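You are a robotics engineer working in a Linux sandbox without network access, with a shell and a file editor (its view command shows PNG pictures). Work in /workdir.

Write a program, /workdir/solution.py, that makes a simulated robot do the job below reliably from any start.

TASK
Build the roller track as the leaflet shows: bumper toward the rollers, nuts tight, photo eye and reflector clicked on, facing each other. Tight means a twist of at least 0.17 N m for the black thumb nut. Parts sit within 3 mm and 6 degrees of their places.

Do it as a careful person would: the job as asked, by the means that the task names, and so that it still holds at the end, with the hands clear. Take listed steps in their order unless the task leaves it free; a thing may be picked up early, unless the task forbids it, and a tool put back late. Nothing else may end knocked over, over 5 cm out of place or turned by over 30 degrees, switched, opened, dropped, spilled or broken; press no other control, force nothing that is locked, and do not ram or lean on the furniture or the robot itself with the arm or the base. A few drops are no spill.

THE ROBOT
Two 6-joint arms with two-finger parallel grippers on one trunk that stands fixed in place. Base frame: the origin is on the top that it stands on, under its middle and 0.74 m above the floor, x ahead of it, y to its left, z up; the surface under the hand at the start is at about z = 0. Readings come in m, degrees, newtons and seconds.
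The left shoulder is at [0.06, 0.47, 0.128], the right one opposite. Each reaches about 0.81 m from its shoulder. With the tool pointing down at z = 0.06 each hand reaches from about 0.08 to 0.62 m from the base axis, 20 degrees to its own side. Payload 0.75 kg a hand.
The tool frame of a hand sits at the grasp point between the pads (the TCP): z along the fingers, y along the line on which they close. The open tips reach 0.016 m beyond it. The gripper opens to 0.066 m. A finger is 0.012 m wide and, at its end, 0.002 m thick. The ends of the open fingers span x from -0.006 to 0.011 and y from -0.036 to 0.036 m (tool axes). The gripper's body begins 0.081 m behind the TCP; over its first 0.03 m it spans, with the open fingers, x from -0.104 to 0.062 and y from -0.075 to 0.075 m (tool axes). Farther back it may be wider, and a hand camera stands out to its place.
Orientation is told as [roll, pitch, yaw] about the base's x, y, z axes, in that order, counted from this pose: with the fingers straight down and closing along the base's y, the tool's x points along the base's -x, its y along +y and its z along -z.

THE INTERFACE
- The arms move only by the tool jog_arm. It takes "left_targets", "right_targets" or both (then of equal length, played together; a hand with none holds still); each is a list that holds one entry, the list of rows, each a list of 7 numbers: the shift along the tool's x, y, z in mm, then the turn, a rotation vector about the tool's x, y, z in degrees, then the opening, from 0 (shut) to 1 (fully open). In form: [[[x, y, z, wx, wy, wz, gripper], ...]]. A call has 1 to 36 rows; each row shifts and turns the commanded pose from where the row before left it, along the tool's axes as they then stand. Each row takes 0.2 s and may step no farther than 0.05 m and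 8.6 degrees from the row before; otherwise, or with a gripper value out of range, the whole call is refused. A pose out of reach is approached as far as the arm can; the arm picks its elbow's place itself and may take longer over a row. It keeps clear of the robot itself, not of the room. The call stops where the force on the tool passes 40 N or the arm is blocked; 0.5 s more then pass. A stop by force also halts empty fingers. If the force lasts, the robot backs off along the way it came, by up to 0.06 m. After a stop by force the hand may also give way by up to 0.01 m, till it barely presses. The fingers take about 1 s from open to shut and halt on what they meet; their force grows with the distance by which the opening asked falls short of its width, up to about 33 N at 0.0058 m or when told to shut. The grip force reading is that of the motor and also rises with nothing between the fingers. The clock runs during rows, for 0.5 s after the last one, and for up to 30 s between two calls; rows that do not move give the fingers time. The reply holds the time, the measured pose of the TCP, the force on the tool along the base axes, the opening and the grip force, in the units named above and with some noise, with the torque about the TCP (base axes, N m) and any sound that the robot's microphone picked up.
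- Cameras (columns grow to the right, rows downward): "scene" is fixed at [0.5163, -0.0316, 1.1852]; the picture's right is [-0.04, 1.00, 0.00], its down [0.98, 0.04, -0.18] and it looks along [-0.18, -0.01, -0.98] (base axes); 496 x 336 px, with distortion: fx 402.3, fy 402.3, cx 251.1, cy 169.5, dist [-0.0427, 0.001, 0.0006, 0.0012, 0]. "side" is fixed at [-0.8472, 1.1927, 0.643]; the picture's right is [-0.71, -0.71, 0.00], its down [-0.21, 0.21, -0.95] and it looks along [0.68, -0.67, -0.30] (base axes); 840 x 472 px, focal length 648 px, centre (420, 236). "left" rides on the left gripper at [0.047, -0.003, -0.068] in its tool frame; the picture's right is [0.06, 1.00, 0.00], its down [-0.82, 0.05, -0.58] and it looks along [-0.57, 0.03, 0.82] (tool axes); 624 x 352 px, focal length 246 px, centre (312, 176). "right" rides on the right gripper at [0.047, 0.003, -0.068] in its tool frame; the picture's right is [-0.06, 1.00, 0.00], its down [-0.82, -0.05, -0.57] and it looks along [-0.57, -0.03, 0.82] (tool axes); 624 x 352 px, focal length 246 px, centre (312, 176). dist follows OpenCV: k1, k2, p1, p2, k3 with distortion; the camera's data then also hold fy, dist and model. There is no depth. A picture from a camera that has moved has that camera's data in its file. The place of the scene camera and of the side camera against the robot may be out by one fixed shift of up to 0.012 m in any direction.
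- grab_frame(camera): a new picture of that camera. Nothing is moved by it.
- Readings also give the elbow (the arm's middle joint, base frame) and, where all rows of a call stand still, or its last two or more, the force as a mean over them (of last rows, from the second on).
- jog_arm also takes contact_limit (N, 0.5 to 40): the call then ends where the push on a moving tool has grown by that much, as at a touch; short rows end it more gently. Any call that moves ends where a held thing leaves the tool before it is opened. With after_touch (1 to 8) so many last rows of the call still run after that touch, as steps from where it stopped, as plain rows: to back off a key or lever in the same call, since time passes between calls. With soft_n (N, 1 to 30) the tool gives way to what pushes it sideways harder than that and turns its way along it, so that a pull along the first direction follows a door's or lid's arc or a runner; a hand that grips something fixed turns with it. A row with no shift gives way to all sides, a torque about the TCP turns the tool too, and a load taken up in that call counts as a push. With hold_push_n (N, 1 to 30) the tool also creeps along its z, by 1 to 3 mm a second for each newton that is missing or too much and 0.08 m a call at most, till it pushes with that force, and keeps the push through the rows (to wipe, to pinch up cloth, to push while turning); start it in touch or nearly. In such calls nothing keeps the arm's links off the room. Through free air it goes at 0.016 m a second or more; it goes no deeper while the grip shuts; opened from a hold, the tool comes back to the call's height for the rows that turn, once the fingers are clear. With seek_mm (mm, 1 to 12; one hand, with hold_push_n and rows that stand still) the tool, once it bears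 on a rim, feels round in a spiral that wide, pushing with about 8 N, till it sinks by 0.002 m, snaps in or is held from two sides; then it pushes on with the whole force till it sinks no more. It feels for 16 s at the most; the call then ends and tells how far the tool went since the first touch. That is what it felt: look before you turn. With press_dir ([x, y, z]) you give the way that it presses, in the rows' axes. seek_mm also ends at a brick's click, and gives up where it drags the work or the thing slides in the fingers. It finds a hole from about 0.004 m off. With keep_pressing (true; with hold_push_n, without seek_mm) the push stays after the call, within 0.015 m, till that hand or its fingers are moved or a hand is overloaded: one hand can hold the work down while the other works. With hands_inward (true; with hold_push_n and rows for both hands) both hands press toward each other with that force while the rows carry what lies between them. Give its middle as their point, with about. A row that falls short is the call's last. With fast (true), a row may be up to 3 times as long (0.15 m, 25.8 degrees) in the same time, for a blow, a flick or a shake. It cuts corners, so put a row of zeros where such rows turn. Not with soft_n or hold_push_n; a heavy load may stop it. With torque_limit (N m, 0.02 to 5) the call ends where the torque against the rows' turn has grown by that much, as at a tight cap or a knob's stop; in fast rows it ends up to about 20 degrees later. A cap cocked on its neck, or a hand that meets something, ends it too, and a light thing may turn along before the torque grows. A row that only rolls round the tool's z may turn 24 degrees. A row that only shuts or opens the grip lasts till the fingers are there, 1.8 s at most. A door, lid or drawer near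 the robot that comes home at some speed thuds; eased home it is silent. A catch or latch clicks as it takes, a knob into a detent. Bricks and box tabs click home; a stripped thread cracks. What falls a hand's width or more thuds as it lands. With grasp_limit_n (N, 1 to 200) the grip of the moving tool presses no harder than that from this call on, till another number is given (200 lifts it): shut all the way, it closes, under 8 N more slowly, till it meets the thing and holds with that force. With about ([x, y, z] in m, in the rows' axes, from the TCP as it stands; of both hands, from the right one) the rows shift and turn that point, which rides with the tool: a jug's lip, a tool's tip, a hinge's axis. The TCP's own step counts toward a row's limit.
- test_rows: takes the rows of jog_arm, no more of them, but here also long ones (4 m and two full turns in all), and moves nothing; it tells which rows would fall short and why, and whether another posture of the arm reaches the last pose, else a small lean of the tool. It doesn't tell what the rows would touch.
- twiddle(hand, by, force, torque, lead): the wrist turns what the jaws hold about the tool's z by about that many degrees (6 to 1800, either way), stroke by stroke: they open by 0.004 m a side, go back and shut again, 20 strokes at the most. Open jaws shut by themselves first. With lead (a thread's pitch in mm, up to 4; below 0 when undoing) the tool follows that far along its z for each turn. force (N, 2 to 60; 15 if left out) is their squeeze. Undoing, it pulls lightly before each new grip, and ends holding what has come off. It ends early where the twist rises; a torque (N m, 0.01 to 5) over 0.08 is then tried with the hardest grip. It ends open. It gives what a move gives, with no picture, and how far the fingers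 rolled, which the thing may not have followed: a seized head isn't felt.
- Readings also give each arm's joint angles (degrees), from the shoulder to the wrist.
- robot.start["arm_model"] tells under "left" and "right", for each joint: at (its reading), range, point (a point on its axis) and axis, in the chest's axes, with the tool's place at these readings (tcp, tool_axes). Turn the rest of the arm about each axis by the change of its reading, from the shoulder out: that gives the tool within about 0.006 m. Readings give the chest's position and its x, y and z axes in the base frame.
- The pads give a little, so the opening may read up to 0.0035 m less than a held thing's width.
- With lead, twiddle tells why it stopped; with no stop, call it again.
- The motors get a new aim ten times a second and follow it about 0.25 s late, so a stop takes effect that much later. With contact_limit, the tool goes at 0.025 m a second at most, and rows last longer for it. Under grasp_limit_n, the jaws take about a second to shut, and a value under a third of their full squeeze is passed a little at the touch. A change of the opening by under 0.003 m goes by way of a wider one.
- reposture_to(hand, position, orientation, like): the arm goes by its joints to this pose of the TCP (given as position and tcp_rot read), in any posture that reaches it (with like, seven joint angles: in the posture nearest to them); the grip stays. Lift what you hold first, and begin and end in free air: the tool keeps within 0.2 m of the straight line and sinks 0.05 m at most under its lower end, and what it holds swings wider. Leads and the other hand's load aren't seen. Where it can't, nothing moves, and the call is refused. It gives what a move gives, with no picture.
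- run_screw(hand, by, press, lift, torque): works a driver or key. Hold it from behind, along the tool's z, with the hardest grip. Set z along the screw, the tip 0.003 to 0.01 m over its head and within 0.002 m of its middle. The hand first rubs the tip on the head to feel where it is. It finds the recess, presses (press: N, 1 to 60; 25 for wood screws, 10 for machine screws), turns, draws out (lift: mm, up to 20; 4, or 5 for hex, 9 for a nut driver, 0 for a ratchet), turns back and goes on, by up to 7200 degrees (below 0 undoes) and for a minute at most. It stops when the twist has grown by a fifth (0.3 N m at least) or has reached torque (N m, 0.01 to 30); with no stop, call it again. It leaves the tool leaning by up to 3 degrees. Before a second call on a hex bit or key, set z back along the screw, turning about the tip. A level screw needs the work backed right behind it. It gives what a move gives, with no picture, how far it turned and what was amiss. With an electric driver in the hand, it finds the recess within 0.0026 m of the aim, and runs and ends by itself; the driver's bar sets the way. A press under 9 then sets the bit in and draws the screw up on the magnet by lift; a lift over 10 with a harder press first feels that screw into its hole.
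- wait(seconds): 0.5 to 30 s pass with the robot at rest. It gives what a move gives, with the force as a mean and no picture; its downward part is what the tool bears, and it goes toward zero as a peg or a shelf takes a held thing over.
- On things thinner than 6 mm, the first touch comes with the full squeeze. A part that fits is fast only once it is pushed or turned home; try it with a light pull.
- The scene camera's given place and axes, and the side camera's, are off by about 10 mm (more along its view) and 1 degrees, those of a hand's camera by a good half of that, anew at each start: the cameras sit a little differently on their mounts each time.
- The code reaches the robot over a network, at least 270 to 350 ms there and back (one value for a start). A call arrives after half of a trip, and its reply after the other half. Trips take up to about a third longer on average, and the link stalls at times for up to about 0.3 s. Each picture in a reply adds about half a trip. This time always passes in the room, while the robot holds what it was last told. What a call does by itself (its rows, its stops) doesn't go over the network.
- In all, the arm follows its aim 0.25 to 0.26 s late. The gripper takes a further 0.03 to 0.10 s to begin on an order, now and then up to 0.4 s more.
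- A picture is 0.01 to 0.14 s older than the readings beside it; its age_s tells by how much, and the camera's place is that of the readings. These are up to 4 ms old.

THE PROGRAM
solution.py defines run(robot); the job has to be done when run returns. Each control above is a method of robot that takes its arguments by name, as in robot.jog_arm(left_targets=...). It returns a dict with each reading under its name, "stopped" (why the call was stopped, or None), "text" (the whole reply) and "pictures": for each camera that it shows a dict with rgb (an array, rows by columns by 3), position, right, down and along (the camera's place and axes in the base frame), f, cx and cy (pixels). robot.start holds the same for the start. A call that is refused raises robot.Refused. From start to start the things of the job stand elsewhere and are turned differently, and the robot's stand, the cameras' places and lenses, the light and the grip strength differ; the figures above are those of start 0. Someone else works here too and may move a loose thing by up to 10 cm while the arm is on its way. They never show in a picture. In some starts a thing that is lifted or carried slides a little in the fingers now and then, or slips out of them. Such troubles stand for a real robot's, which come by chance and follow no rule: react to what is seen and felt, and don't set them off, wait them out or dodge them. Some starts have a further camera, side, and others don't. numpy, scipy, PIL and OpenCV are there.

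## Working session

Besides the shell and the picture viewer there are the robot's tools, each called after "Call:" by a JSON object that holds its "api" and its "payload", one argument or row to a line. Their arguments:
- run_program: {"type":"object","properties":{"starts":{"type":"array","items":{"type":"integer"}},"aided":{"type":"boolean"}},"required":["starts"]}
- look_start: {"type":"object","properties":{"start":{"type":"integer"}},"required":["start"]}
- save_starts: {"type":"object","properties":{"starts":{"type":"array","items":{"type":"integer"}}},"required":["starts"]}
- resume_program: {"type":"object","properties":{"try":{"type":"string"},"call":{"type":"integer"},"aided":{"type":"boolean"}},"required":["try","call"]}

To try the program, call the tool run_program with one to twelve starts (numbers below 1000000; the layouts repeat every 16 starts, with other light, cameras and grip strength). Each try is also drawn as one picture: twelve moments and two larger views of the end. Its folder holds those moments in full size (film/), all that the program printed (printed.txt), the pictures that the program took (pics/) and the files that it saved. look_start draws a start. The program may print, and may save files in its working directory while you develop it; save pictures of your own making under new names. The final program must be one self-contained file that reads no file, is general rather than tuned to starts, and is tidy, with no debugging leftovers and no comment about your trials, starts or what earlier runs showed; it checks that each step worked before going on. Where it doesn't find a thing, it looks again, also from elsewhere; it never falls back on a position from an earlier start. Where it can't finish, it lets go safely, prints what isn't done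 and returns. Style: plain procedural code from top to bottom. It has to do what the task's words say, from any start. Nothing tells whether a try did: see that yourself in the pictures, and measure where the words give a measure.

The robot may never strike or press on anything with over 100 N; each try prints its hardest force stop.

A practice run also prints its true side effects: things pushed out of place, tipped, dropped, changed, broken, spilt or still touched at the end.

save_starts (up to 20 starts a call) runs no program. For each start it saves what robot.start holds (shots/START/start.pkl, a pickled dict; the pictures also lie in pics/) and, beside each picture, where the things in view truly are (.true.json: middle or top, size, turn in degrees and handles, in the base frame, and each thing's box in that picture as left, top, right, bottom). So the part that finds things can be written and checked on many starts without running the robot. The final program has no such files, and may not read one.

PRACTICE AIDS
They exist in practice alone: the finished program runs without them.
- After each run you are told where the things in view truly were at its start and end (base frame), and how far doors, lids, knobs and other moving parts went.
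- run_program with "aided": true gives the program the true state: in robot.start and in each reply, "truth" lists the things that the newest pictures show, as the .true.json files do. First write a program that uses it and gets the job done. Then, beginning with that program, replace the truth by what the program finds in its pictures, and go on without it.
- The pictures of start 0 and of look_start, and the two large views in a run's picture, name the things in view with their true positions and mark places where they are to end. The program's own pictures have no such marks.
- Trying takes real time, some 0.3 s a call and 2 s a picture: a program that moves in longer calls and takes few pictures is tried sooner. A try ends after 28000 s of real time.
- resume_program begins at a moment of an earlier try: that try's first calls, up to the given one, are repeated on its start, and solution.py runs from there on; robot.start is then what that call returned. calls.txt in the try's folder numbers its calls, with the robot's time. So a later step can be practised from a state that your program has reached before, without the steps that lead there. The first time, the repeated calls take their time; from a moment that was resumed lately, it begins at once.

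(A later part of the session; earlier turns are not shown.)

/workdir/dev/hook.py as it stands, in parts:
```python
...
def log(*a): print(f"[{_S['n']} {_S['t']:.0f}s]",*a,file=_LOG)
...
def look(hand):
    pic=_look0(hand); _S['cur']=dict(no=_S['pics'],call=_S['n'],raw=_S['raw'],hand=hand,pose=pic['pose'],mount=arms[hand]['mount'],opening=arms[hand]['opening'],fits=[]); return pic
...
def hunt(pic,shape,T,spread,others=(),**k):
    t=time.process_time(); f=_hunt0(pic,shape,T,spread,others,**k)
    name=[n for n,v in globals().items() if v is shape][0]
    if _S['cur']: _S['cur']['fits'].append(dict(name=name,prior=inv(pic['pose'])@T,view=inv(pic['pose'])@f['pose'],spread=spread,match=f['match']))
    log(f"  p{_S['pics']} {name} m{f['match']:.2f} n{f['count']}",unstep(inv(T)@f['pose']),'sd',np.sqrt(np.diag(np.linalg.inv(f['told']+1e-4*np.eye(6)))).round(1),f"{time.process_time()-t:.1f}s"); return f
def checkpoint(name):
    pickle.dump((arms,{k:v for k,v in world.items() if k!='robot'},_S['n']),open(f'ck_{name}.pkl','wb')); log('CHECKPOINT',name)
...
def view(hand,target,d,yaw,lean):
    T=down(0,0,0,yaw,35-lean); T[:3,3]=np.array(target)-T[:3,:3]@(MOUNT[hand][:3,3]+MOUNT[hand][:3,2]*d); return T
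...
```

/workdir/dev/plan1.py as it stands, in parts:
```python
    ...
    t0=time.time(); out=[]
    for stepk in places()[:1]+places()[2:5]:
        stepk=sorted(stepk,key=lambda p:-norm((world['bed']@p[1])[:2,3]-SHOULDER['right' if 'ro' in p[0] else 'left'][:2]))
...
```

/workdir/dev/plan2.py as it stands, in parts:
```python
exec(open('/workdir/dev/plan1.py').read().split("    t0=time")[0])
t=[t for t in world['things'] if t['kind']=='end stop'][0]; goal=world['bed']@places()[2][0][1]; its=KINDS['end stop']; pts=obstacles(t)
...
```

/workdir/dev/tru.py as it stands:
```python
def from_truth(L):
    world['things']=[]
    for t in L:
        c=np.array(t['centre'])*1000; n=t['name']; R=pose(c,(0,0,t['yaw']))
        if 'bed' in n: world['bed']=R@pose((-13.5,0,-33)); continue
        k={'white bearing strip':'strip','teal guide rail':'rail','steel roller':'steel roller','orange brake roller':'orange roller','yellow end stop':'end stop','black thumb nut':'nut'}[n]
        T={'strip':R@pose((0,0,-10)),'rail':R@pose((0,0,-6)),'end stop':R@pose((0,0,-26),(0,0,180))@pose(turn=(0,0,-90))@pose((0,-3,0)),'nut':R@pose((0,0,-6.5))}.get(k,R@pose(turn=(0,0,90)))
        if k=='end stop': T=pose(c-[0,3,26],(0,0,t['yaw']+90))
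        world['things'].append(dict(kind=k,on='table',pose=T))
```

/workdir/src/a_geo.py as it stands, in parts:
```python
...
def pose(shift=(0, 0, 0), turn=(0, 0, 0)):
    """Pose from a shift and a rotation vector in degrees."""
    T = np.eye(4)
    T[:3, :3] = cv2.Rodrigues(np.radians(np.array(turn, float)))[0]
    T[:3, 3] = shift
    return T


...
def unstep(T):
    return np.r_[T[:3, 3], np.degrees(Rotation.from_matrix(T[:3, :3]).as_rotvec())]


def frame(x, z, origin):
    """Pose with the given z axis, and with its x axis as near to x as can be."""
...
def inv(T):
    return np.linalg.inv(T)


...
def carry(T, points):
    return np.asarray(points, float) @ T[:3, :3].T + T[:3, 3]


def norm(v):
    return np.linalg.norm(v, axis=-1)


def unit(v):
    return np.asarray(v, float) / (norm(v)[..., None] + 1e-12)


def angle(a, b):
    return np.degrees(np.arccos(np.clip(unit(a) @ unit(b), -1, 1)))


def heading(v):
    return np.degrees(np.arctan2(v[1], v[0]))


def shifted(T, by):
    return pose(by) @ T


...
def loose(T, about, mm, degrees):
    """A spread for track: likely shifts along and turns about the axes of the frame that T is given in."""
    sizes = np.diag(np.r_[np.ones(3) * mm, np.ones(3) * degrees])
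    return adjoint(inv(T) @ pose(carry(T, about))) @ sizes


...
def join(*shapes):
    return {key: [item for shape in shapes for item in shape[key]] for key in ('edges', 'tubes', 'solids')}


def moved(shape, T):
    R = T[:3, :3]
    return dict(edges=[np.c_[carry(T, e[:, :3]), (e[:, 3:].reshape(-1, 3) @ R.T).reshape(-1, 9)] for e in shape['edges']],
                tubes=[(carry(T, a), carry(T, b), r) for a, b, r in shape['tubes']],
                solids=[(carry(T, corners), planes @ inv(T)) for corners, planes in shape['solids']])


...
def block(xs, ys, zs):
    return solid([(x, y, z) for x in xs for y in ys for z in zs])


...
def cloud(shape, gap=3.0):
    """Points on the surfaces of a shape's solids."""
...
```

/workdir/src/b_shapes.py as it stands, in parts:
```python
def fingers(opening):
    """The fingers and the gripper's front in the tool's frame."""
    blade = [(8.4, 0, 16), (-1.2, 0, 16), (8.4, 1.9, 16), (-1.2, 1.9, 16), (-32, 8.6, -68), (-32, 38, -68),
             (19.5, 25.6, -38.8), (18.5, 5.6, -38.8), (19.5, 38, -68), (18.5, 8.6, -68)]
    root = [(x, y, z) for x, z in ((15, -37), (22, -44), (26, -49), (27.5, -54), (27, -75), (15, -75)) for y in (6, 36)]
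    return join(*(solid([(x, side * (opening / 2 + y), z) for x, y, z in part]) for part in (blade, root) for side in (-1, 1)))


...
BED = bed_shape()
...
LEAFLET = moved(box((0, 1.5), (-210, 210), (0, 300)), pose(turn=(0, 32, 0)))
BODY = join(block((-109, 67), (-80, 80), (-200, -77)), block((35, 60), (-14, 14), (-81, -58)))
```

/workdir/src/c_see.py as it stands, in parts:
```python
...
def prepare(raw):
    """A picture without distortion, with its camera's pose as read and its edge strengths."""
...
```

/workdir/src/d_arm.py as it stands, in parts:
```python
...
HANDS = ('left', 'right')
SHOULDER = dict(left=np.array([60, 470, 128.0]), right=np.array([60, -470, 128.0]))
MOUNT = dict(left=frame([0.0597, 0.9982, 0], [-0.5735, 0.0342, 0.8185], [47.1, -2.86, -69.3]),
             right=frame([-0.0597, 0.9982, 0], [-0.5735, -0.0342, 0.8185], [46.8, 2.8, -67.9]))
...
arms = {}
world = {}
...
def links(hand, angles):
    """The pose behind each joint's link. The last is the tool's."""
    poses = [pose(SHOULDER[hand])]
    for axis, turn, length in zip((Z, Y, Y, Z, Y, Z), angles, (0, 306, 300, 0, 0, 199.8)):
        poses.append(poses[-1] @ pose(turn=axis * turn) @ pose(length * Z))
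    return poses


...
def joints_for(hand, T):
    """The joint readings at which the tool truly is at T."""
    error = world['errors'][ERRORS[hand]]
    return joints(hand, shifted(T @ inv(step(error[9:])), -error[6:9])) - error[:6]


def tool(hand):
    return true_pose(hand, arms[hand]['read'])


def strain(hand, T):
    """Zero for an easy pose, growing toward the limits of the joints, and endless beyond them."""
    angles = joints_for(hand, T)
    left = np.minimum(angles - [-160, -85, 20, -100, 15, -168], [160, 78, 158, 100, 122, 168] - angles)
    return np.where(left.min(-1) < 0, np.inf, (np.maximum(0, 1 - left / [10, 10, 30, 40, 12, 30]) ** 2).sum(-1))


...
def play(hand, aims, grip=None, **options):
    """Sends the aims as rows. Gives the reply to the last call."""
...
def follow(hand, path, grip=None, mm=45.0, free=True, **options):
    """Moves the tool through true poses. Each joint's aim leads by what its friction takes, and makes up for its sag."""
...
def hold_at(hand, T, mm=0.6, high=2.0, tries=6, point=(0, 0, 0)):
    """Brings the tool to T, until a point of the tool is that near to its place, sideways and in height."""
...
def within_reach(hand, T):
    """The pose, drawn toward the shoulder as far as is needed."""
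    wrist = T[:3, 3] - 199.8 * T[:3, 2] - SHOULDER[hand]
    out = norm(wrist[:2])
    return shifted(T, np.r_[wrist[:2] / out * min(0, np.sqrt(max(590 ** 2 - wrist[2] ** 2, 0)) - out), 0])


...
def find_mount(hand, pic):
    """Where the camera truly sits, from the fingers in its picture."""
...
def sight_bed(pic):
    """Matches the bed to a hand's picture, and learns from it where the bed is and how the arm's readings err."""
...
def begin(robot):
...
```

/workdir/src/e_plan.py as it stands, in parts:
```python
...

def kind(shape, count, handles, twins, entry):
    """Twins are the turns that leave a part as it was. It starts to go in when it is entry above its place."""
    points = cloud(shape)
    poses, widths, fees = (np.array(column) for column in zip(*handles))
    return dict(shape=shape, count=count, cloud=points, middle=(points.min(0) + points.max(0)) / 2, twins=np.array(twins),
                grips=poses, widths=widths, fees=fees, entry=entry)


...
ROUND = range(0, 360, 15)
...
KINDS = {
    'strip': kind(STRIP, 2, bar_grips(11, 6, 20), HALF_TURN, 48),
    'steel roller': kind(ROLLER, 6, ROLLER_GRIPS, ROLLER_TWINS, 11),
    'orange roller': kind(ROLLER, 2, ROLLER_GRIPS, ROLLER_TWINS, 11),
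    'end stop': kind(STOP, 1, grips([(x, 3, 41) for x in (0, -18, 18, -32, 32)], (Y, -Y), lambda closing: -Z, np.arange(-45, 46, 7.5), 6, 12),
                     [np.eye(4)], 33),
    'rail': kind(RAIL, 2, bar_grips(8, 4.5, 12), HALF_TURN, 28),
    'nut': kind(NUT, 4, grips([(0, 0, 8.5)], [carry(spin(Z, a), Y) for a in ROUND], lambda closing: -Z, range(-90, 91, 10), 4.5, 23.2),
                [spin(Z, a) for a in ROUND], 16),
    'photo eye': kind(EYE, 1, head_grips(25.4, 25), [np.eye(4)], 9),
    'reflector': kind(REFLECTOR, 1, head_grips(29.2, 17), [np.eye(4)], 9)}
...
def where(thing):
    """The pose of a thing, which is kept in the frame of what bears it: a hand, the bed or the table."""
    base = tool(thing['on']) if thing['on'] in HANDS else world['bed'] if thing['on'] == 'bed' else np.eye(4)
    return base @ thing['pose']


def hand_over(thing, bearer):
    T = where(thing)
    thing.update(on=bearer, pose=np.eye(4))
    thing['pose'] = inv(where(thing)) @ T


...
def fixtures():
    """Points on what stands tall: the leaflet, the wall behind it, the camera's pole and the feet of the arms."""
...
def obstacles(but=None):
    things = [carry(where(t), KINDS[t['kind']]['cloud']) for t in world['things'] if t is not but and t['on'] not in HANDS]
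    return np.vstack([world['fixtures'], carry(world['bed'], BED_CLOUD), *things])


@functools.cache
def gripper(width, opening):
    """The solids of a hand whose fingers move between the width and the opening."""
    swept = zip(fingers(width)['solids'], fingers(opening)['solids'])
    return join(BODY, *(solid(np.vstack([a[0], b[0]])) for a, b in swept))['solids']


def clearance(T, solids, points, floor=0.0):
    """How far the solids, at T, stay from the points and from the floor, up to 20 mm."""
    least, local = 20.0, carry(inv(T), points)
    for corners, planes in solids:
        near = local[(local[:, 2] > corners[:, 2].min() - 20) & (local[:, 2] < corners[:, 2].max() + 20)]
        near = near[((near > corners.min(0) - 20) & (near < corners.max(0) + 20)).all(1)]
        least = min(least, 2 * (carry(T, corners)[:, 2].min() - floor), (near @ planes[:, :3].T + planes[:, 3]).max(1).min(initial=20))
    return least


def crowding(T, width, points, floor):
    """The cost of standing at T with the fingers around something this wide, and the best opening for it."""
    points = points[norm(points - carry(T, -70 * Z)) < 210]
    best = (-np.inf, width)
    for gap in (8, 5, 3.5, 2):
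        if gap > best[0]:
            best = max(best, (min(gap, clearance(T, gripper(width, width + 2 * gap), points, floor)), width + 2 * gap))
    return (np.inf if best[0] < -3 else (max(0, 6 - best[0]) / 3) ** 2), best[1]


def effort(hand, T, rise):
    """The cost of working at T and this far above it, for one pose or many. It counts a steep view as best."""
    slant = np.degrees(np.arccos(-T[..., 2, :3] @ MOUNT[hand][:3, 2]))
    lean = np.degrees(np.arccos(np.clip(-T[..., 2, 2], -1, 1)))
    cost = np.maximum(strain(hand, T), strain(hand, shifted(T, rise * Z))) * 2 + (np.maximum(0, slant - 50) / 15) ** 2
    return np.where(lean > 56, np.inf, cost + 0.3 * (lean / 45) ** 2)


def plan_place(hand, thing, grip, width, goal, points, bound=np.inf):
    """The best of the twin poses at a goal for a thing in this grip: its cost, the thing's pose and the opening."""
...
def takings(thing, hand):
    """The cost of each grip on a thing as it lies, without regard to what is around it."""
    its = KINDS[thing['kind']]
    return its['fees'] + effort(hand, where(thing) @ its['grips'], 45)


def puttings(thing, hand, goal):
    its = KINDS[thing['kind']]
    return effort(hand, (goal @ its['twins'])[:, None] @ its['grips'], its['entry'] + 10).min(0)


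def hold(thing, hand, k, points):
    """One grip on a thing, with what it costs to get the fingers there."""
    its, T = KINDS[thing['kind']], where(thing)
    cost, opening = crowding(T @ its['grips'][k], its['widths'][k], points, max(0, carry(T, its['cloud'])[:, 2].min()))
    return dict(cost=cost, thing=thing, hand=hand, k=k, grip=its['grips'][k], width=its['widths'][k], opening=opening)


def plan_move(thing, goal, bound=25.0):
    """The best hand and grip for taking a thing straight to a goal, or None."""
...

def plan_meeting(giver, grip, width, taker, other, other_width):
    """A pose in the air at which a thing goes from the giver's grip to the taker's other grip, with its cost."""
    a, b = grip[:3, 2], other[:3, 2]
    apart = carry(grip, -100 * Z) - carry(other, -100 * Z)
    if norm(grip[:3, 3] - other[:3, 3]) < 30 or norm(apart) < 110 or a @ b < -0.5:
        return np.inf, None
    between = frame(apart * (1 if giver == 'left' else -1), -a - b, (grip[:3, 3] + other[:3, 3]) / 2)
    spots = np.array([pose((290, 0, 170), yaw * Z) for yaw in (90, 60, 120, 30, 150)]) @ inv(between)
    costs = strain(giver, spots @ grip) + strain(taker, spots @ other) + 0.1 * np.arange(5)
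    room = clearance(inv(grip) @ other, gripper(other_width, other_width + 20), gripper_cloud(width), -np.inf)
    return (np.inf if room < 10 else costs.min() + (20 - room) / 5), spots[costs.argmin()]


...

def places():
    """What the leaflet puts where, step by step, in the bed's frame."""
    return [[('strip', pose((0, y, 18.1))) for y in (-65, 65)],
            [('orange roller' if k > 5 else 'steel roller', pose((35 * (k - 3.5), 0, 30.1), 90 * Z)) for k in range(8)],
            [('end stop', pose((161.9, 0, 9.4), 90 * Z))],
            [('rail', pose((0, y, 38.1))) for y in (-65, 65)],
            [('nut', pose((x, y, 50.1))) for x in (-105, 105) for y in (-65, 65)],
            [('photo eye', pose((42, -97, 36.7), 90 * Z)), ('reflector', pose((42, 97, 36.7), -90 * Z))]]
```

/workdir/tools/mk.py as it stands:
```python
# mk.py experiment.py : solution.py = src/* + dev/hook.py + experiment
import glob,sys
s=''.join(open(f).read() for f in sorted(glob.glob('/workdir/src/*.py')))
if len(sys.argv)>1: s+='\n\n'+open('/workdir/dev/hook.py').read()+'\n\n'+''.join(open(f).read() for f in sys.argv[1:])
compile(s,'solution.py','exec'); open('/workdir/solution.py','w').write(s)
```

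```bash
cd /workdir; python - <<'E'
s=open('src/e_plan.py').read()
a=s.index('def plan_meeting('); b=s.index('def places(')
s=s[:a]+'''@functools.cache
def gripper_cloud(width):
    return cloud(dict(solids=gripper(width, width + 20)), 7)


def plan_meeting(its, left, right):
    """The cost, and a part's pose in the air, for holding it in these two grips at once."""
    a, b = its['grips'][[left, right]]
    room = clearance(inv(a) @ b, gripper(its['widths'][right], its['widths'][right] + 20), gripper_cloud(its['widths'][left]), -np.inf)
    between = frame(carry(a, -100 * Z) - carry(b, -100 * Z), -a[:3, 2] - b[:3, 2], (a[:3, 3] + b[:3, 3]) / 2)
    spots = np.array([pose((290, 0, 170), yaw * Z) for yaw in (90, 60, 120, 30, 150)]) @ inv(between)
    costs = 2 * strain('left', spots @ a) + 2 * strain('right', spots @ b) + 0.1 * np.arange(5)
    return (np.inf if room < 10 else costs.min() + (20 - room) / 5), spots[costs.argmin()]


def plan_handover(thing, goal, bound=25.0):
    """The best way to a goal with a change of hands in the air, or None."""
    its, points, best = KINDS[thing['kind']], obstacles(thing), None
    tips, bodies = its['grips'][:, :3, 3], (its['grips'] @ [0, 0, -100, 1])[:, :3]
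    apart = (norm(tips[:, None] - tips) > 30) & (norm(bodies[:, None] - bodies) > 135) & (its['grips'][:, :3, 2] @ its['grips'][:, :3, 2].T > -0.5)
    for giver, taker in (HANDS, HANDS[::-1]):
        taking, putting = takings(thing, giver), its['fees'] + puttings(thing, taker, goal)
        first = functools.cache(lambda k: hold(thing, giver, k, points))
        last = functools.cache(lambda k: plan_place(taker, thing, its['grips'][k], its['widths'][k], goal, points)[0] + its['fees'][k])
        least = np.where(apart, taking[:, None] + putting, np.inf)
        for a, b in zip(*np.unravel_index(np.argsort(least, None)[:2000], least.shape)):
            if least[a, b] < bound and taking[a] + first(a)['cost'] + last(b) < bound:
                cost, spot = plan_meeting(its, *((a, b) if giver == 'left' else (b, a)))
                cost += taking[a] + first(a)['cost'] + last(b)
                if cost < bound:
                    bound, best = cost, dict(first(a), cost=cost, meeting=spot, then=dict(hold(thing, taker, b, points), opening=its['widths'][b] + 20))
    return best


'''+s[b:]
open('src/e_plan.py','w').write(s)
s=open('dev/plan1.py').read().replace("places()[:1]+places()[2:5]","places()[:1]+places()[2:4]"); open('dev/plan1.py','w').write(s)
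E
python dev/plan1.py 0 3 4 5  & python dev/plan1.py 8 9 12 15; wait
```

```text
0 2s str:l3.3/15,H-41,44,38,g4 str:l0.1/0,,g8 end:l0.5/23,,g8 rai:l5.2/30,,g8 rai:l0.7/0,,g8
3 1s str:l0.7/15,,g8 str:l0.1/0,,g8 end:l1.2/30,H-40,39,23,g8 rai:l1.3/0,,g8 rai:l0.7/0,,g8
4 1s str:l0.9/8,,g8 str:l0.3/0,,g8 end:l1.2/30,H-40,39,23,g8 rai:l1.6/8,,g8 rai:l1.1/0,,g8
5 1s str:l0.7/15,,g8 str:l0.1/0,,g8 end:l1.2/30,H-40,39,23,g8 rai:l1.3/0,,g8 rai:l0.7/0,,g8
8 1s str:l0.5/0,,g8 str:l0.1/0,,g8 end:l1.2/30,H-40,39,23,g8 rai:l1.1/0,,g8 rai:l0.7/0,,g8
9 1s str:l0.5/0,,g8 str:l0.1/0,,g8 end:l1.2/30,H-40,39,23,g8 rai:l1.1/0,,g8 rai:l0.7/0,,g8
12 7s str:l2.0/38,H44,-41,15,g8 str:l0.1/0,,g8 end:l0.5/23,,g8 rai:l3.4/38,H45,-41,15,g8 rai:l0.7/0,,g8
15 1s str:l0.5/0,,g8 str:l0.6/0,,g8 end:l1.2/30,H-40,39,23,g8 rai:l1.0/0,,g8 rai:l0.8/0,,g8
```

```bash
cd /workdir; python - <<'E'
s=open('src/e_plan.py').read()
s=s.replace('''def kind(shape, count, handles, twins, entry):
    """Twins are the turns that leave a part as it was. It starts to go in when it is entry above its place."""''','''def kind(shape, count, handles, twins, entry, span):
    """Twins are the turns that leave a part as it was. It starts to go in, at x = +-span, when it is entry above its place."""''')
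s=s.replace("fees=fees, entry=entry)","fees=fees, entry=entry, keys=np.outer((-span, span), X))")
s=s.replace("HALF_TURN, 48)","HALF_TURN, 48, 105)").replace("ROLLER_TWINS, 11)","ROLLER_TWINS, 11, 65)").replace("[np.eye(4)], 33)","[np.eye(4)], 33, 68)").replace("HALF_TURN, 28)","HALF_TURN, 28, 105)").replace("for a in ROUND], 16)","for a in ROUND], 16, 0)").replace("[np.eye(4)], 9)","[np.eye(4)], 9, 0)")
open('src/e_plan.py','w').write(s)
E
cat > src/f_move.py <<'E'


# ---------------------------------------------------------------- getting about and looking

def held(hand):
    return next((thing for thing in world['things'] if thing['on'] == hand), None)


def route(hand, a, b, bow):
    """Poses from a to b. The tool turns as the joints would turn it, and its way is bowed aside by the given vector."""
    first, last = joints_for(hand, a), joints_for(hand, b)
    nearest = min(250, *(norm((T[:3, 3] - SHOULDER[hand])[:2]) for T in (a, b)))
    path = []
    for share in np.linspace(0, 1, int(max(norm(b[:3, 3] - a[:3, 3]) / 33, np.abs(last - first).max() / 6.3)) + 2)[1:-1]:
        T = links(hand, first + share * (last - first))[-1]
        T[:3, 3] = a[:3, 3] + share * (b[:3, 3] - a[:3, 3]) + np.sin(np.pi * share) ** 0.7 * np.array(bow)
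        out = (T[:3, 3] - SHOULDER[hand]) * [1, 1, 0]
        path.append(within_reach(hand, shifted(T, unit(out) * max(0, nearest - norm(out)))))
    return [a] + path + [b]


def travel(hand, goal, grip=None, height=130):
    """Goes up, across and down to a pose, around whatever stands tall."""
    a, b = (within_reach(hand, shifted(T, max(0, height - T[2, 3]) * Z)) for T in (tool(hand), goal))
    solids, load = gripper(0, 66), held(hand)
    if load:
        points = KINDS[load['kind']]['cloud']
        solids = solids + moved(block(*zip(points.min(0), points.max(0))), load['pose'])['solids']
    best = (-np.inf, None)
    for bow in ((0, 0, 0), (-50, 0, 30), (50, 0, 30), (-110, 0, 70), (110, 0, 70), (-50, 0, 170)):
        path = route(hand, a, b, bow)
        rooms = [clearance(T, solids, world['fixtures']) for T in path]
        best = max(best, (min(rooms) - norm(bow) / 100, path), key=lambda way: way[0])
        if min(rooms) >= min(rooms[0], rooms[-1]) - 2:
            break
    return follow(hand, best[1] + [goal], grip)


def park(hand):
    """Takes a hand out of the way of the other one and of the scene camera."""
    T = pose((250, SHOULDER[hand][1], 270), 180 * Y)
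    if norm(tool(hand)[:3, 3] - T[:3, 3]) > 30:
        travel(hand, T)


def other(hand):
    return HANDS[hand == 'left']


def part_of_frame(thing):
    return thing['on'] == 'bed' and thing['kind'] in ('strip', 'rail')


def built():
    """The bed with the strips and rails that it already bears."""
    return join(BED, *(moved(KINDS[t['kind']]['shape'], t['pose']) for t in world['things'] if part_of_frame(t)))


def blocking(pic, things, bed=True):
    """The solids that may hide something in a picture."""
    shapes = [(KINDS[t['kind']]['shape'], where(t)) for t in things] + [(BED, world['bed'])] * bed
    if 'hand' in pic:
        hand = other(pic['hand'])
        shapes.append((join(BODY, fingers(arms[hand]['opening'])), tool(hand)))
    return [item for shape, T in shapes for item in moved(dict(shape, edges=[], tubes=[]), T)['solids']]


def observe(thing, pic, mm, degrees):
    """Matches a thing to a picture, and keeps its pose if it shows. A thing in the fingers moves mostly along the pads."""
    its, T = KINDS[thing['kind']], where(thing)
    if thing['on'] == pic['hand']:
        spread = loose(thing['pose'], carry(inv(thing['pose']), 10 * Z), mm * np.array([1, 0.4, 1]), degrees * np.array([0.5, 1, 0.4]))
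    else:
        spread = loose(T, its['middle'], mm, degrees)
    fit = hunt(pic, its['shape'], T, spread, blocking(pic, [t for t in world['things'] if t is not thing]))
    if fit['match'] > 0.36:
        thing['pose'] = thing['pose'] @ inv(T) @ fit['pose']
    return fit['match'] > 0.36
E
cat > src/h_work.py <<'E'


# ---------------------------------------------------------------- taking, handing over and fitting

def set_grip(hand, opening):
    play(hand, [arms[hand]['aim']], opening)


def close_on(way):
    """From a little short of a grip, moves in and closes the fingers. Tells whether they hold the thing's width."""
    hand, thing = way['hand'], way['thing']
    grip = where(thing) @ way['grip']
    follow(hand, [grip @ pose(-19 * Z)], way['opening'], 15)
    hold_at(hand, grip @ pose(-19 * Z), min(1.5, (way['opening'] - way['width']) / 6), 2.5, 4, 16 * Z)
    follow(hand, [grip], mm=8, free=False)
    if carry(tool(hand), 16 * Z)[2] > carry(grip, 16 * Z)[2] + 1.5:
        follow(hand, [shifted(grip, -1 * Z)], free=False)
    log('at grip', unstep(inv(grip) @ tool(hand)))
    set_grip(hand, 0)
    log('closed', arms[hand]['opening'], way['width'])
    if not -5 < arms[hand]['opening'] - way['width'] < 2.5:
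        return False
    hand_over(thing, hand)
    thing['pose'] = shifted(thing['pose'], -(thing['pose'] @ way['grip'])[1, 3] * Y)
    thing['width'] = way['width']
    return True


def let_go(hand, opening):
    """Opens the fingers and draws them back."""
    set_grip(hand, opening)
    follow(hand, [tool(hand) @ pose(-25 * Z), shifted(tool(hand) @ pose(-35 * Z), 15 * Z)], mm=15)


def take(way):
    """Picks a thing up as planned. Gives False where a closer look or the fingers show that the plan won't do."""
    hand, thing = way['hand'], way['thing']
    park(other(hand))
    before = where(thing)
    travel(hand, before @ way['grip'] @ pose(-45 * Z), 50)
    pic = look(hand)
    if not observe(thing, pic, 4, 2):
        return False
    for near in world['things']:
        if near is not thing and near['on'] == 'table' and norm(carry(where(near), KINDS[near['kind']]['cloud']) - tool(hand)[:3, 3]).min() < 75:
            observe(near, pic, 3, 1.5)
    way = hold(thing, hand, way['k'], obstacles(thing))
    log('hold', way['cost'], way['opening'])
    if not np.isfinite(way['cost']):
        return False
    if not close_on(way):
        let_go(hand, way['opening'])
        return False
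    follow(hand, [shifted(tool(hand), 15 * Z), within_reach(hand, shifted(tool(hand), 55 * Z))], mm=15)
    return observe(thing, look(hand), 2, 3)


def pass_across(way):
    """Gives the held thing to the other hand."""
    giver, thing, then = way['hand'], way['thing'], way['then']
    taker = other(giver)
    travel(giver, way['meeting'] @ inv(thing['pose']))
    travel(taker, where(thing) @ then['grip'] @ pose(-100 * Z), 50)
    follow(taker, [where(thing) @ then['grip'] @ pose(-45 * Z)], mm=25)
    if not observe(thing, look(taker), 4, 2):
        return False
    if not close_on(then):
        return False
    let_go(giver, way['width'] + 20)
    follow(giver, [tool(giver) @ pose(-50 * Z)])
    park(giver)
    return observe(thing, look(taker), 2, 3)


def above(thing, end, height, aside=(0, 0, 0)):
    """The tool's pose that holds a thing this high over its place on the bed."""
    return world['bed'] @ shifted(end, height * Z + aside) @ inv(thing['pose'])


def gaps(thing, end):
    """How far a thing's two key points are from their places, in the bed's axes."""
    keys = KINDS[thing['kind']]['keys']
    return carry(inv(world['bed']) @ where(thing), keys) - carry(end, keys)


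def sight_both(hand, thing):
    pic = look(hand)
    return observe(thing, pic, 1.5, 2), sight_bed(pic) > 0.36


def fit_in(hand, thing, place):
    its = KINDS[thing['kind']]
    entry = its['entry']
    cost, end, opening = plan_place(hand, thing, inv(thing['pose']), thing['width'], world['bed'] @ place, obstacles())
    end = inv(world['bed']) @ end
    log('place', cost, opening, 'lean', angle(above(thing, end, 0)[:3, 2], -Z))
    aside = unit(carry(inv(world['bed']), SHOULDER[hand]) - end[:3, 3]) * [30, 30, 0]
    travel(hand, above(thing, end, entry + 30, aside))
    sight_both(hand, thing)
    for attempt in range(3):
        follow(hand, [above(thing, end, entry + 7)], mm=20)
        sight_both(hand, thing)
        ok = hold_at(hand, above(thing, end, entry + 4), 0.6, 2, 5, carry(thing['pose'], its['keys']))
        log('hover', ok, gaps(thing, end).ravel())
        follow(hand, [above(thing, end, entry - 7)], mm=4, free=False)
        log('down', gaps(thing, end).ravel(), arms[hand]['force'])
        sight_both(hand, thing)
        log('seen', gaps(thing, end).ravel())
        if gaps(thing, end)[:, 2].max() < entry - 3:
            break
        turns = np.linspace(0, 6 * np.pi, 30)
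        follow(hand, [above(thing, end, entry - 7, 0.2 * t * np.array([np.cos(t), np.sin(t), 0])) for t in turns] + [above(thing, end, entry - 7)], free=False)
        sight_both(hand, thing)
        log('wiggled', gaps(thing, end).ravel())
        if gaps(thing, end)[:, 2].max() < entry - 3:
            break
        follow(hand, [shifted(tool(hand), 10 * Z)], mm=5, free=False)
    else:
        return None
    return end, opening


def seat(hand, thing, end, opening, push):
    follow(hand, [above(thing, end, -push)], mm=6, free=False)
    log('seated', gaps(thing, end).ravel(), arms[hand]['force'])
    hand_over(thing, 'table')
    let_go(hand, opening)
    thing['pose'] = world['bed'] @ end
    pic = look(hand)
    sight_bed(pic)
    thing['pose'] = world['bed'] @ end
    seen = observe(thing, pic, 1.5, 1)
    log('result', seen, gaps(thing, end).ravel())
    thing.update(on='bed', pose=end)
E
cat > dev/start.py <<'E'
exec(open('/workdir/dev/tru.py').read())
def aided_start(robot):
    begin(robot); world.update(pole=np.array(robot.start['pictures']['scene']['position'])*1000,leaflet=pose((540,0,0)))
    from_truth(world['truth']); B=world['bed']
    sc=prepare(robot.start['pictures']['scene'])
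    f=max((hunt(sc,LEAFLET,T,loose(T,(0,0,0),np.array([20,35,5]),np.array([1,1,2]))) for T in (pose((x,0,0)) for x in (470,510,550))),key=lambda f:f['match'])
    world['leaflet']=pose(f['pose'][:3,3]*[1,1,0],heading(f['pose'][:3,0])*Z); world['fixtures']=fixtures()
    for h in HANDS: park(h)
    for h,s in (('right',-1),('left',1)):
        for k,(x,yaw,lean) in enumerate(((-40,-s*40,10),(60,-s*110,20),(-40,s*20,20))):
            T=view(h,(B[0,3]+x,B[1,3]+s*40,20),230,yaw,lean); travel(h,within_reach(h,T)); pic=look(h)
            if k==0: log('mount',find_mount(h,pic),unstep(inv(MOUNT[h])@arms[h]['mount'])); pic.update(pose=tool(h)@arms[h]['mount'], fingers=moved(fingers(arms[h]['opening']), inv(arms[h]['mount']))['solids'])
            sight_bed(pic)
        park(h)
def fetch(name,place):
    for tries in range(3):
        goal=world['bed']@place; c=[t for t in world['things'] if t['kind']==name and t['on']=='table']
        ways=[w for w in (plan_move(t,goal) for t in c) if w]; way=min(ways,key=lambda w:w['cost'],default=None)
        if not way or way['cost']>5.5:
            ways=[w for w in (plan_handover(t,goal) for t in c) if w]; way=min(ways,key=lambda w:w['cost'],default=way)
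        log('PLAN',name,way['hand'],way['cost'],'then' in way,where(way['thing'])[:3,3])
        if take(way): break
    else: raise Exception('no take')
    if 'then' in way:
        if not pass_across(way): raise Exception('no pass')
    return way['thing']['on'],way['thing']
def order(stepk):
    return sorted(stepk,key=lambda p:-norm((world['bed']@p[1])[:2,3]-SHOULDER['right' if 'ro' in p[0] else 'left'][:2]))
E
cat > dev/e10.py <<'E'
@dev
def run(robot):
    aided_start(robot); checkpoint('cal')
    for n,stepk in enumerate(places()[:4]):
        for name,place in order(stepk):
            hand,thing=fetch(name,place)
            r=fit_in(hand,thing,place)
            if not r: log('FAILED'); return
            seat(hand,thing,*r,0 if 'roller' in name else 2)
        checkpoint(f's{n}')
E
sed -i "s/name=\[n for n,v in globals().items() if v is shape\]\[0\]/name=([n for n,v in globals().items() if v is shape]+['BED'])[0]/" dev/hook.py
python tools/mk.py dev/start.py dev/e10.py
```

```text
(no output)
```

Call:
{"api": "run_program", "payload": {
  "starts": [0,4],
  "aided": true
}}

```text
start 0: the program ran to its end; ended at 195 s after 84 calls; force stops 0; side effects: none; picture: runs/013_start0/film.png
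truly, at the start (base frame, m): roller track bed middle [0.335, -0.007, 0.033], turned 9.0 degrees; white bearing strip middle [0.426, 0.314, 0.018], turned 178.0 degrees; teal guide rail middle [0.36, 0.393, 0.014], turned 0.0 degrees; white bearing strip middle [0.458, 0.251, 0.018], turned 0.0 degrees; teal guide rail middle [0.36, 0.348, 0.014], turned 0.0 degrees; steel roller middle [0.275, -0.299, 0.018], turned -110.0 degrees; steel roller middle [0.201, -0.189, 0.01], turned 85.0 degrees; steel roller middle [0.573, -0.467, 0.01], turned 151.0 degrees; steel roller middle [0.371, -0.294, 0.018], turned 0.0 degrees; steel roller middle [0.56, -0.332, 0.01], turned -57.0 degrees; steel roller middle [0.446, -0.519, 0.01], turned -173.0 degrees; orange brake roller middle [0.074, -0.285, 0.01], turned 172.0 degrees; orange brake roller middle [0.411, -0.171, 0.014], turned 178.0 degrees; yellow end stop middle [0.426, 0.208, 0.034], turned -90.0 degrees; black thumb nut middle [0.207, -0.469, 0.007], turned 162.0 degrees; black thumb nut middle [0.321, -0.222, 0.015], turned -150.0 degrees
truly, at the end (base frame, m): roller track bed middle [0.335, -0.007, 0.033], turned 9.0 degrees; white bearing strip middle [0.333, -0.073, 0.028], turned -170.0 degrees; teal guide rail middle [0.36, 0.393, 0.014], turned 0.0 degrees; white bearing strip middle [0.312, 0.054, 0.028], turned -171.0 degrees; teal guide rail middle [0.36, 0.348, 0.014], turned 0.0 degrees; steel roller middle [0.275, -0.299, 0.018], turned -110.0 degrees; steel roller middle [0.201, -0.189, 0.01], turned 85.0 degrees; steel roller middle [0.573, -0.467, 0.01], turned 151.0 degrees; steel roller middle [0.371, -0.294, 0.018], turned 0.0 degrees; steel roller middle [0.56, -0.332, 0.01], turned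 -57.0 degrees; steel roller middle [0.446, -0.519, 0.01], turned -173.0 degrees; orange brake roller middle [0.074, -0.285, 0.01], turned 172.0 degrees; orange brake roller middle [0.411, -0.171, 0.014], turned 178.0 degrees; yellow end stop middle [0.426, 0.208, 0.034], turned -90.0 degrees; black thumb nut middle [0.207, -0.469, 0.007], turned 162.0 degrees; black thumb nut middle [0.321, -0.222, 0.015], turned -150.0 degrees
e 1100, in run
    try: f(_R(robot))
         ~^^^^^^^^^^^
  File "solution.py", line 1144, in run
    hand,thing=fetch(name,place)
               ~~~~~^^^^^^^^^^^^
  File "solution.py", line 1133, in fetch
    else: raise Exception('no take')
          ^^^^^^^^^^^^^^^^^^^^^^^^^^
Exception: no take

start 4: the program ran to its end; ended at 194 s after 98 calls; force stops 0; side effects: none; picture: runs/013_start4/film.png
truly, at the start (base frame, m): roller track bed middle [0.265, -0.066, 0.033], turned -90.0 degrees; white bearing strip middle [0.306, 0.251, 0.018], turned -1.0 degrees; teal guide rail middle [0.307, 0.341, 0.014], turned -1.0 degrees; white bearing strip middle [0.382, 0.438, 0.01], turned 1.0 degrees; teal guide rail middle [0.234, 0.382, 0.006], turned 180.0 degrees; steel roller middle [-0.015, -0.223, 0.01], turned -172.0 degrees; steel roller middle [0.327, -0.587, 0.01], turned -122.0 degrees; steel roller middle [0.428, -0.036, 0.01], turned -19.0 degrees; steel roller middle [0.321, -0.344, 0.018], turned 0.0 degrees; steel roller middle [0.359, -0.344, 0.018], turned 0.0 degrees; steel roller middle [0.435, -0.344, 0.018], turned 0.0 degrees; orange brake roller middle [0.245, -0.344, 0.018], turned 0.0 degrees; orange brake roller middle [0.397, -0.344, 0.018], turned 0.0 degrees; yellow end stop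 middle [0.371, 0.155, 0.034], turned -91.0 degrees; black thumb nut middle [0.281, -0.49, 0.008], turned -73.0 degrees; black thumb nut middle [0.213, -0.45, 0.015], turned 141.0 degrees
truly, at the end (base frame, m): roller track bed middle [0.265, -0.065, 0.033], turned -90.0 degrees; white bearing strip middle [0.33, -0.051, 0.028], turned -90.0 degrees; teal guide rail middle [0.307, 0.341, 0.014], turned -1.0 degrees; white bearing strip middle [0.2, -0.052, 0.028], turned -90.0 degrees; teal guide rail middle [0.234, 0.382, 0.006], turned 180.0 degrees; steel roller middle [0.263, 0.072, 0.03], turned 90.0 degrees; steel roller middle [0.327, -0.587, 0.01], turned -122.0 degrees; steel roller middle [0.428, -0.036, 0.01], turned -19.0 degrees; steel roller middle [0.321, -0.344, 0.018], turned 0.0 degrees; steel roller middle [0.359, -0.344, 0.018], turned 0.0 degrees; steel roller middle [0.435, -0.344, 0.018], turned 0.0 degrees; orange brake roller middle [0.245, -0.344, 0.018], turned 0.0 degrees; orange brake roller middle [0.397, -0.344, 0.018], turned 0.0 degrees; yellow end stop middle [0.371, 0.155, 0.034], turned -91.0 degrees; black thumb nut middle [0.281, -0.49, 0.008], turned -73.0 degrees; black thumb nut middle [0.213, -0.45, 0.015], turned 141.0 degrees
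e 1100, in run
    try: f(_R(robot))
         ~^^^^^^^^^^^
  File "solution.py", line 1144, in run
    hand,thing=fetch(name,place)
               ~~~~~^^^^^^^^^^^^
  File "solution.py", line 1133, in fetch
    else: raise Exception('no take')
          ^^^^^^^^^^^^^^^^^^^^^^^^^^
Exception: no take
```

```bash
cd /workdir; cut -c1-170 runs/013_start0/log.txt | sed -n 1,110p
```

```text
[0 0s]   p0 LEAFLET m0.30 n273 [ 31.38 -34.88  -0.14   0.75   0.38   3.13] sd [1.5 2.4 3.8 1.1 0.4 0.3] 0.1s
[0 0s]   p0 LEAFLET m0.78 n228 [ 29.7  -13.25   1.78  -0.89   1.07  -1.67] sd [0.5 1.6 4.7 0.5 0.3 0.2] 0.1s
[0 0s]   p0 LEAFLET m0.78 n233 [-10.27 -13.29   1.68  -0.89   1.05  -1.65] sd [0.5 1.6 4.7 0.5 0.3 0.2] 0.1s
[4 11s] mount 0.9172352820064136 [ 1.08  2.09 -6.41 -0.3  -0.38 -0.09]
[4 11s]   p1 BED m0.64 n943 [-3.36 -2.93 -0.88 -0.25  1.25  0.28] sd [0.3 0.1 0.4 0.4 0.2 0.1] 0.5s
[6 16s]   p2 BED m0.64 n906 [ 1.42  1.29  0.    0.53 -0.26  0.12] sd [0.3 0.5 0.9 0.4 0.3 0.1] 0.1s
[8 22s]   p3 BED m0.68 n871 [-0.12  0.78  0.1   0.13 -0.02 -0.08] sd [0.2 0.1 0.4 0.5 0.2 0.1] 0.1s
[11 31s] mount 0.9142266738597941 [ 2.28  0.03  9.31 -0.47  0.18 -0.26]
[11 31s]   p4 BED m0.66 n716 [ 6.48 -8.46 -1.45 -1.14 -3.9  -0.26] sd [0.3 0.2 0.4 0.3 0.2 0.1] 0.5s
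[13 36s]   p5 BED m0.63 n1028 [-1.   -1.07  0.47 -0.03 -0.08 -0.02] sd [0.2 0.2 0.5 0.3 0.2 0.1] 0.1s
[15 43s]   p6 BED m0.62 n1056 [-0.93  0.05  0.07  0.05 -0.01 -0.03] sd [0.2 0.1 0.3 0.3 0.1 0.1] 0.1s
[16 47s] CHECKPOINT cal
[16 47s] PLAN strip left 2.1682993063356113 True [426. 314.   8.]
[18 54s]   p7 STRIP m0.76 n329 [ 3.69  2.06  1.99 -0.15  0.02  0.59] sd [0.1 0.3 0.5 0.8 0.3 0.1] 0.2s
[18 54s]   p7 STRIP m0.70 n319 [-3.61 -1.81  1.93  0.22  0.02 -0.21] sd [0.1 0.3 0.4 0.5 0.3 0.1] 0.0s
[18 54s]   p7 RAIL m0.81 n122 [-3.85 -1.63  1.23  0.7  -0.41 -0.07] sd [0.4 1.  3.2 0.6 1.7 0.6] 0.0s
[18 54s] hold 0.0 30
[21 58s] at grip [ 0.52 -0.58  0.69 -0.02  0.21  0.08]
[22 60s] closed 13.299999999999999 14
[24 62s]   p8 STRIP m0.68 n229 [-0.22 -0.36 -0.22 -0.2   0.11 -0.49] sd [0.1 0.2 0.4 0.7 0.3 0.1] 0.1s
[28 75s]   p9 STRIP m0.67 n336 [-0.3   0.6   0.7   0.26 -0.11  0.09] sd [0.1 0.3 0.6 1.  0.4 0.1] 0.1s
[30 79s] at grip [ 0.68 -0.81 -0.32 -0.16  0.05 -0.14]
[31 80s] closed 13.299999999999999 14
[36 91s]   p10 STRIP m0.68 n259 [-0.39 -0.03 -0.07 -0.09  0.09 -0.07] sd [0.1 0.3 0.4 0.8 0.3 0.1] 0.1s
[36 91s] place 1.3991650638582676 30 lean 30.067048851487414
[40 110s]   p11 STRIP m0.68 n258 [-0.02  0.02 -0.17 -0.01 -0.16  0.01] sd [0.1 0.3 0.4 0.8 0.3 0.1] 0.1s
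[40 110s]   p11 BED m0.63 n426 [ 0.66 -0.56 -0.4  -0.09 -0.02 -0.14] sd [0.2 0.2 0.5 0.3 0.2 0.1] 0.0s
[42 112s]   p12 STRIP m0.75 n258 [ 0.   -0.03  0.24  0.04  0.16  0.06] sd [0.1 0.3 0.4 0.8 0.3 0.1] 0.1s
[42 112s]   p12 BED m0.58 n503 [ 0.33 -0.11  0.29 -0.06 -0.03  0.02] sd [0.2 0.1 0.3 0.3 0.2 0.1] 0.0s
[44 114s] hover True [ 0.3  -0.45 52.75  0.3  -0.05 52.71]
[45 116s] down [ 0.08 -0.46 41.13  0.08 -0.2  40.49] [0.4 2.8 4. ]
[46 116s]   p13 STRIP m0.73 n258 [-0.    0.01  0.02  0.07  0.02  0.  ] sd [0.1 0.3 0.4 0.8 0.3 0.1] 0.1s
[46 116s]   p13 BED m0.61 n393 [ 0.25 -0.37  0.17 -0.11 -0.01 -0.01] sd [0.2 0.1 0.2 0.3 0.2 0.1] 0.0s
[46 116s] seen [ 0.02 -0.85 41.    0.02 -0.76 40.54]
[47 119s] seated [ 0.51  0.85 -0.11  0.51  0.69 -0.74] [-1.6  1.4  9. ]
[50 123s]   p14 BED m0.67 n390 [ 0.16 -0.32  0.28 -0.   -0.01 -0.01] sd [0.2 0.1 0.2 0.1 0.2 0.1] 0.1s
[50 123s]   p14 STRIP m0.75 n368 [-0.17 -0.72 -0.52 -0.02  0.06  0.08] sd [0.1 0.3 0.3 1.  0.3 0.1] 0.0s
[50 123s] result True [ 0.17  0.88 -0.41  0.17  0.57 -0.62]
[50 123s] PLAN strip left 0.8055625157899171 False [454.39 249.19   9.93]
[54 137s]   p15 STRIP m0.79 n348 [ 0.1   0.68 -0.07  0.02  0.22  0.06] sd [0.3 0.3 0.6 0.9 0.3 0.1] 0.1s
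[54 137s]   p15 STOP m0.62 n153 [-1.68 -1.94 -1.09  0.25  0.21 -0.18] sd [0.9 0.2 0.7 0.3 1.3 0.5] 0.1s
[54 137s] hold 0.2643338446851325 24
[59 143s] at grip [ 1.23 -1.9  -0.62  0.02 -0.11  0.16]
[60 145s] closed 13.299999999999999 14
[62 147s]   p16 STRIP m0.72 n303 [ 0.68  0.02 -0.61  0.02 -0.18 -0.17] sd [0.2 0.2 0.3 0.8 0.2 0.1] 0.1s
[62 147s] place 0.0007999037685003391 30 lean 0.08444601382271302
[65 159s]   p17 STRIP m0.72 n301 [0.02 0.15 0.12 0.31 0.04 0.02] sd [0.2 0.3 0.3 0.8 0.2 0.1] 0.1s
[65 159s]   p17 BED m0.67 n556 [ 0.37 -0.36  0.37 -0.16  0.02  0.07] sd [0.2 0.5 0.9 0.6 0.3 0.2] 0.0s
[67 161s]   p18 STRIP m0.70 n302 [ 0.06  0.02 -0.05  0.06 -0.02 -0.02] sd [0.2 0.3 0.3 0.9 0.2 0.1] 0.1s
[67 161s]   p18 BED m0.67 n365 [-0.18 -0.05 -0.06 -0.04 -0.03  0.15] sd [0.2 0.3 0.4 0.4 0.2 0.1] 0.0s
[70 164s] hover True [-0.18 -0.42 51.99 -0.18 -0.25 52.18]
[71 166s] down [ 0.05 -0.48 39.76  0.05 -0.01 39.85] [ 0.7 -2.5  4.5]
[72 166s]   p19 STRIP m0.70 n301 [-0.03 -0.01  0.06  0.04  0.03  0.02] sd [0.2 0.3 0.3 1.  0.2 0.1] 0.1s
[72 166s]   p19 BED m0.68 n306 [-0.16 -0.01 -0.02  0.01 -0.05  0.06] sd [0.1 0.2 0.3 0.4 0.2 0.1] 0.0s
[72 166s] seen [-0.01 -0.77 39.62 -0.01 -0.51 39.76]
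[73 169s] seated [ 1.17 -0.5   0.69  1.17 -0.15  0.74] [ 3.1 -4.1 12.7]
[76 173s]   p20 BED m0.58 n438 [ 0.15  0.28  0.16 -0.   -0.02  0.05] sd [0.1 0.2 0.3 0.2 0.2 0.1] 0.1s
[76 173s]   p20 STRIP m0.69 n322 [-0.71  0.84  0.71 -0.03  0.18 -0.12] sd [0.4 0.5 0.7 1.5 0.3 0.1] 0.0s
[76 173s] result True [ 0.7  -1.05  1.04  0.71 -0.62  0.39]
[76 173s] CHECKPOINT s0
[76 173s] PLAN orange roller right 0.13993525549803984 False [ 411. -171.   14.]
[80 189s]   p21 ROLLER m0.07 n137 [-8.39 -1.26  7.04 -0.    1.81  1.45] sd [ 4.5  0.3  4.6 99.9  3.   0.5] 0.1s
[80 189s] PLAN orange roller right 0.14133445974913217 False [ 411. -171.   14.]
[82 192s]   p22 ROLLER m0.13 n170 [-12.51  -7.24   7.88  -0.     0.58  -1.23] sd [  0.5   0.3   2.  100.    2.    0.4] 0.1s
[82 192s] PLAN orange roller right 0.14133752256546814 False [ 411. -171.   14.]
[84 194s]   p23 ROLLER m0.17 n157 [-11.72  -7.26   7.64   0.     1.04   0.28] sd [ 0.4  0.3  2.3 99.8  1.9  0.4] 0.1s
[84 194s] Traceback (most recent call last):
  File "solution.py", line 1100, in run
    try: f(_R(robot))
         ~^^^^^^^^^^^
  File "solution.py", line 1144, in run
    hand,thing=fetch(name,place)
               ~~~~~^^^^^^^^^^^^
  File "solution.py", line 1133, in fetch
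    else: raise Exception('no take')
          ^^^^^^^^^^^^^^^^^^^^^^^^^^
Exception: no take
```

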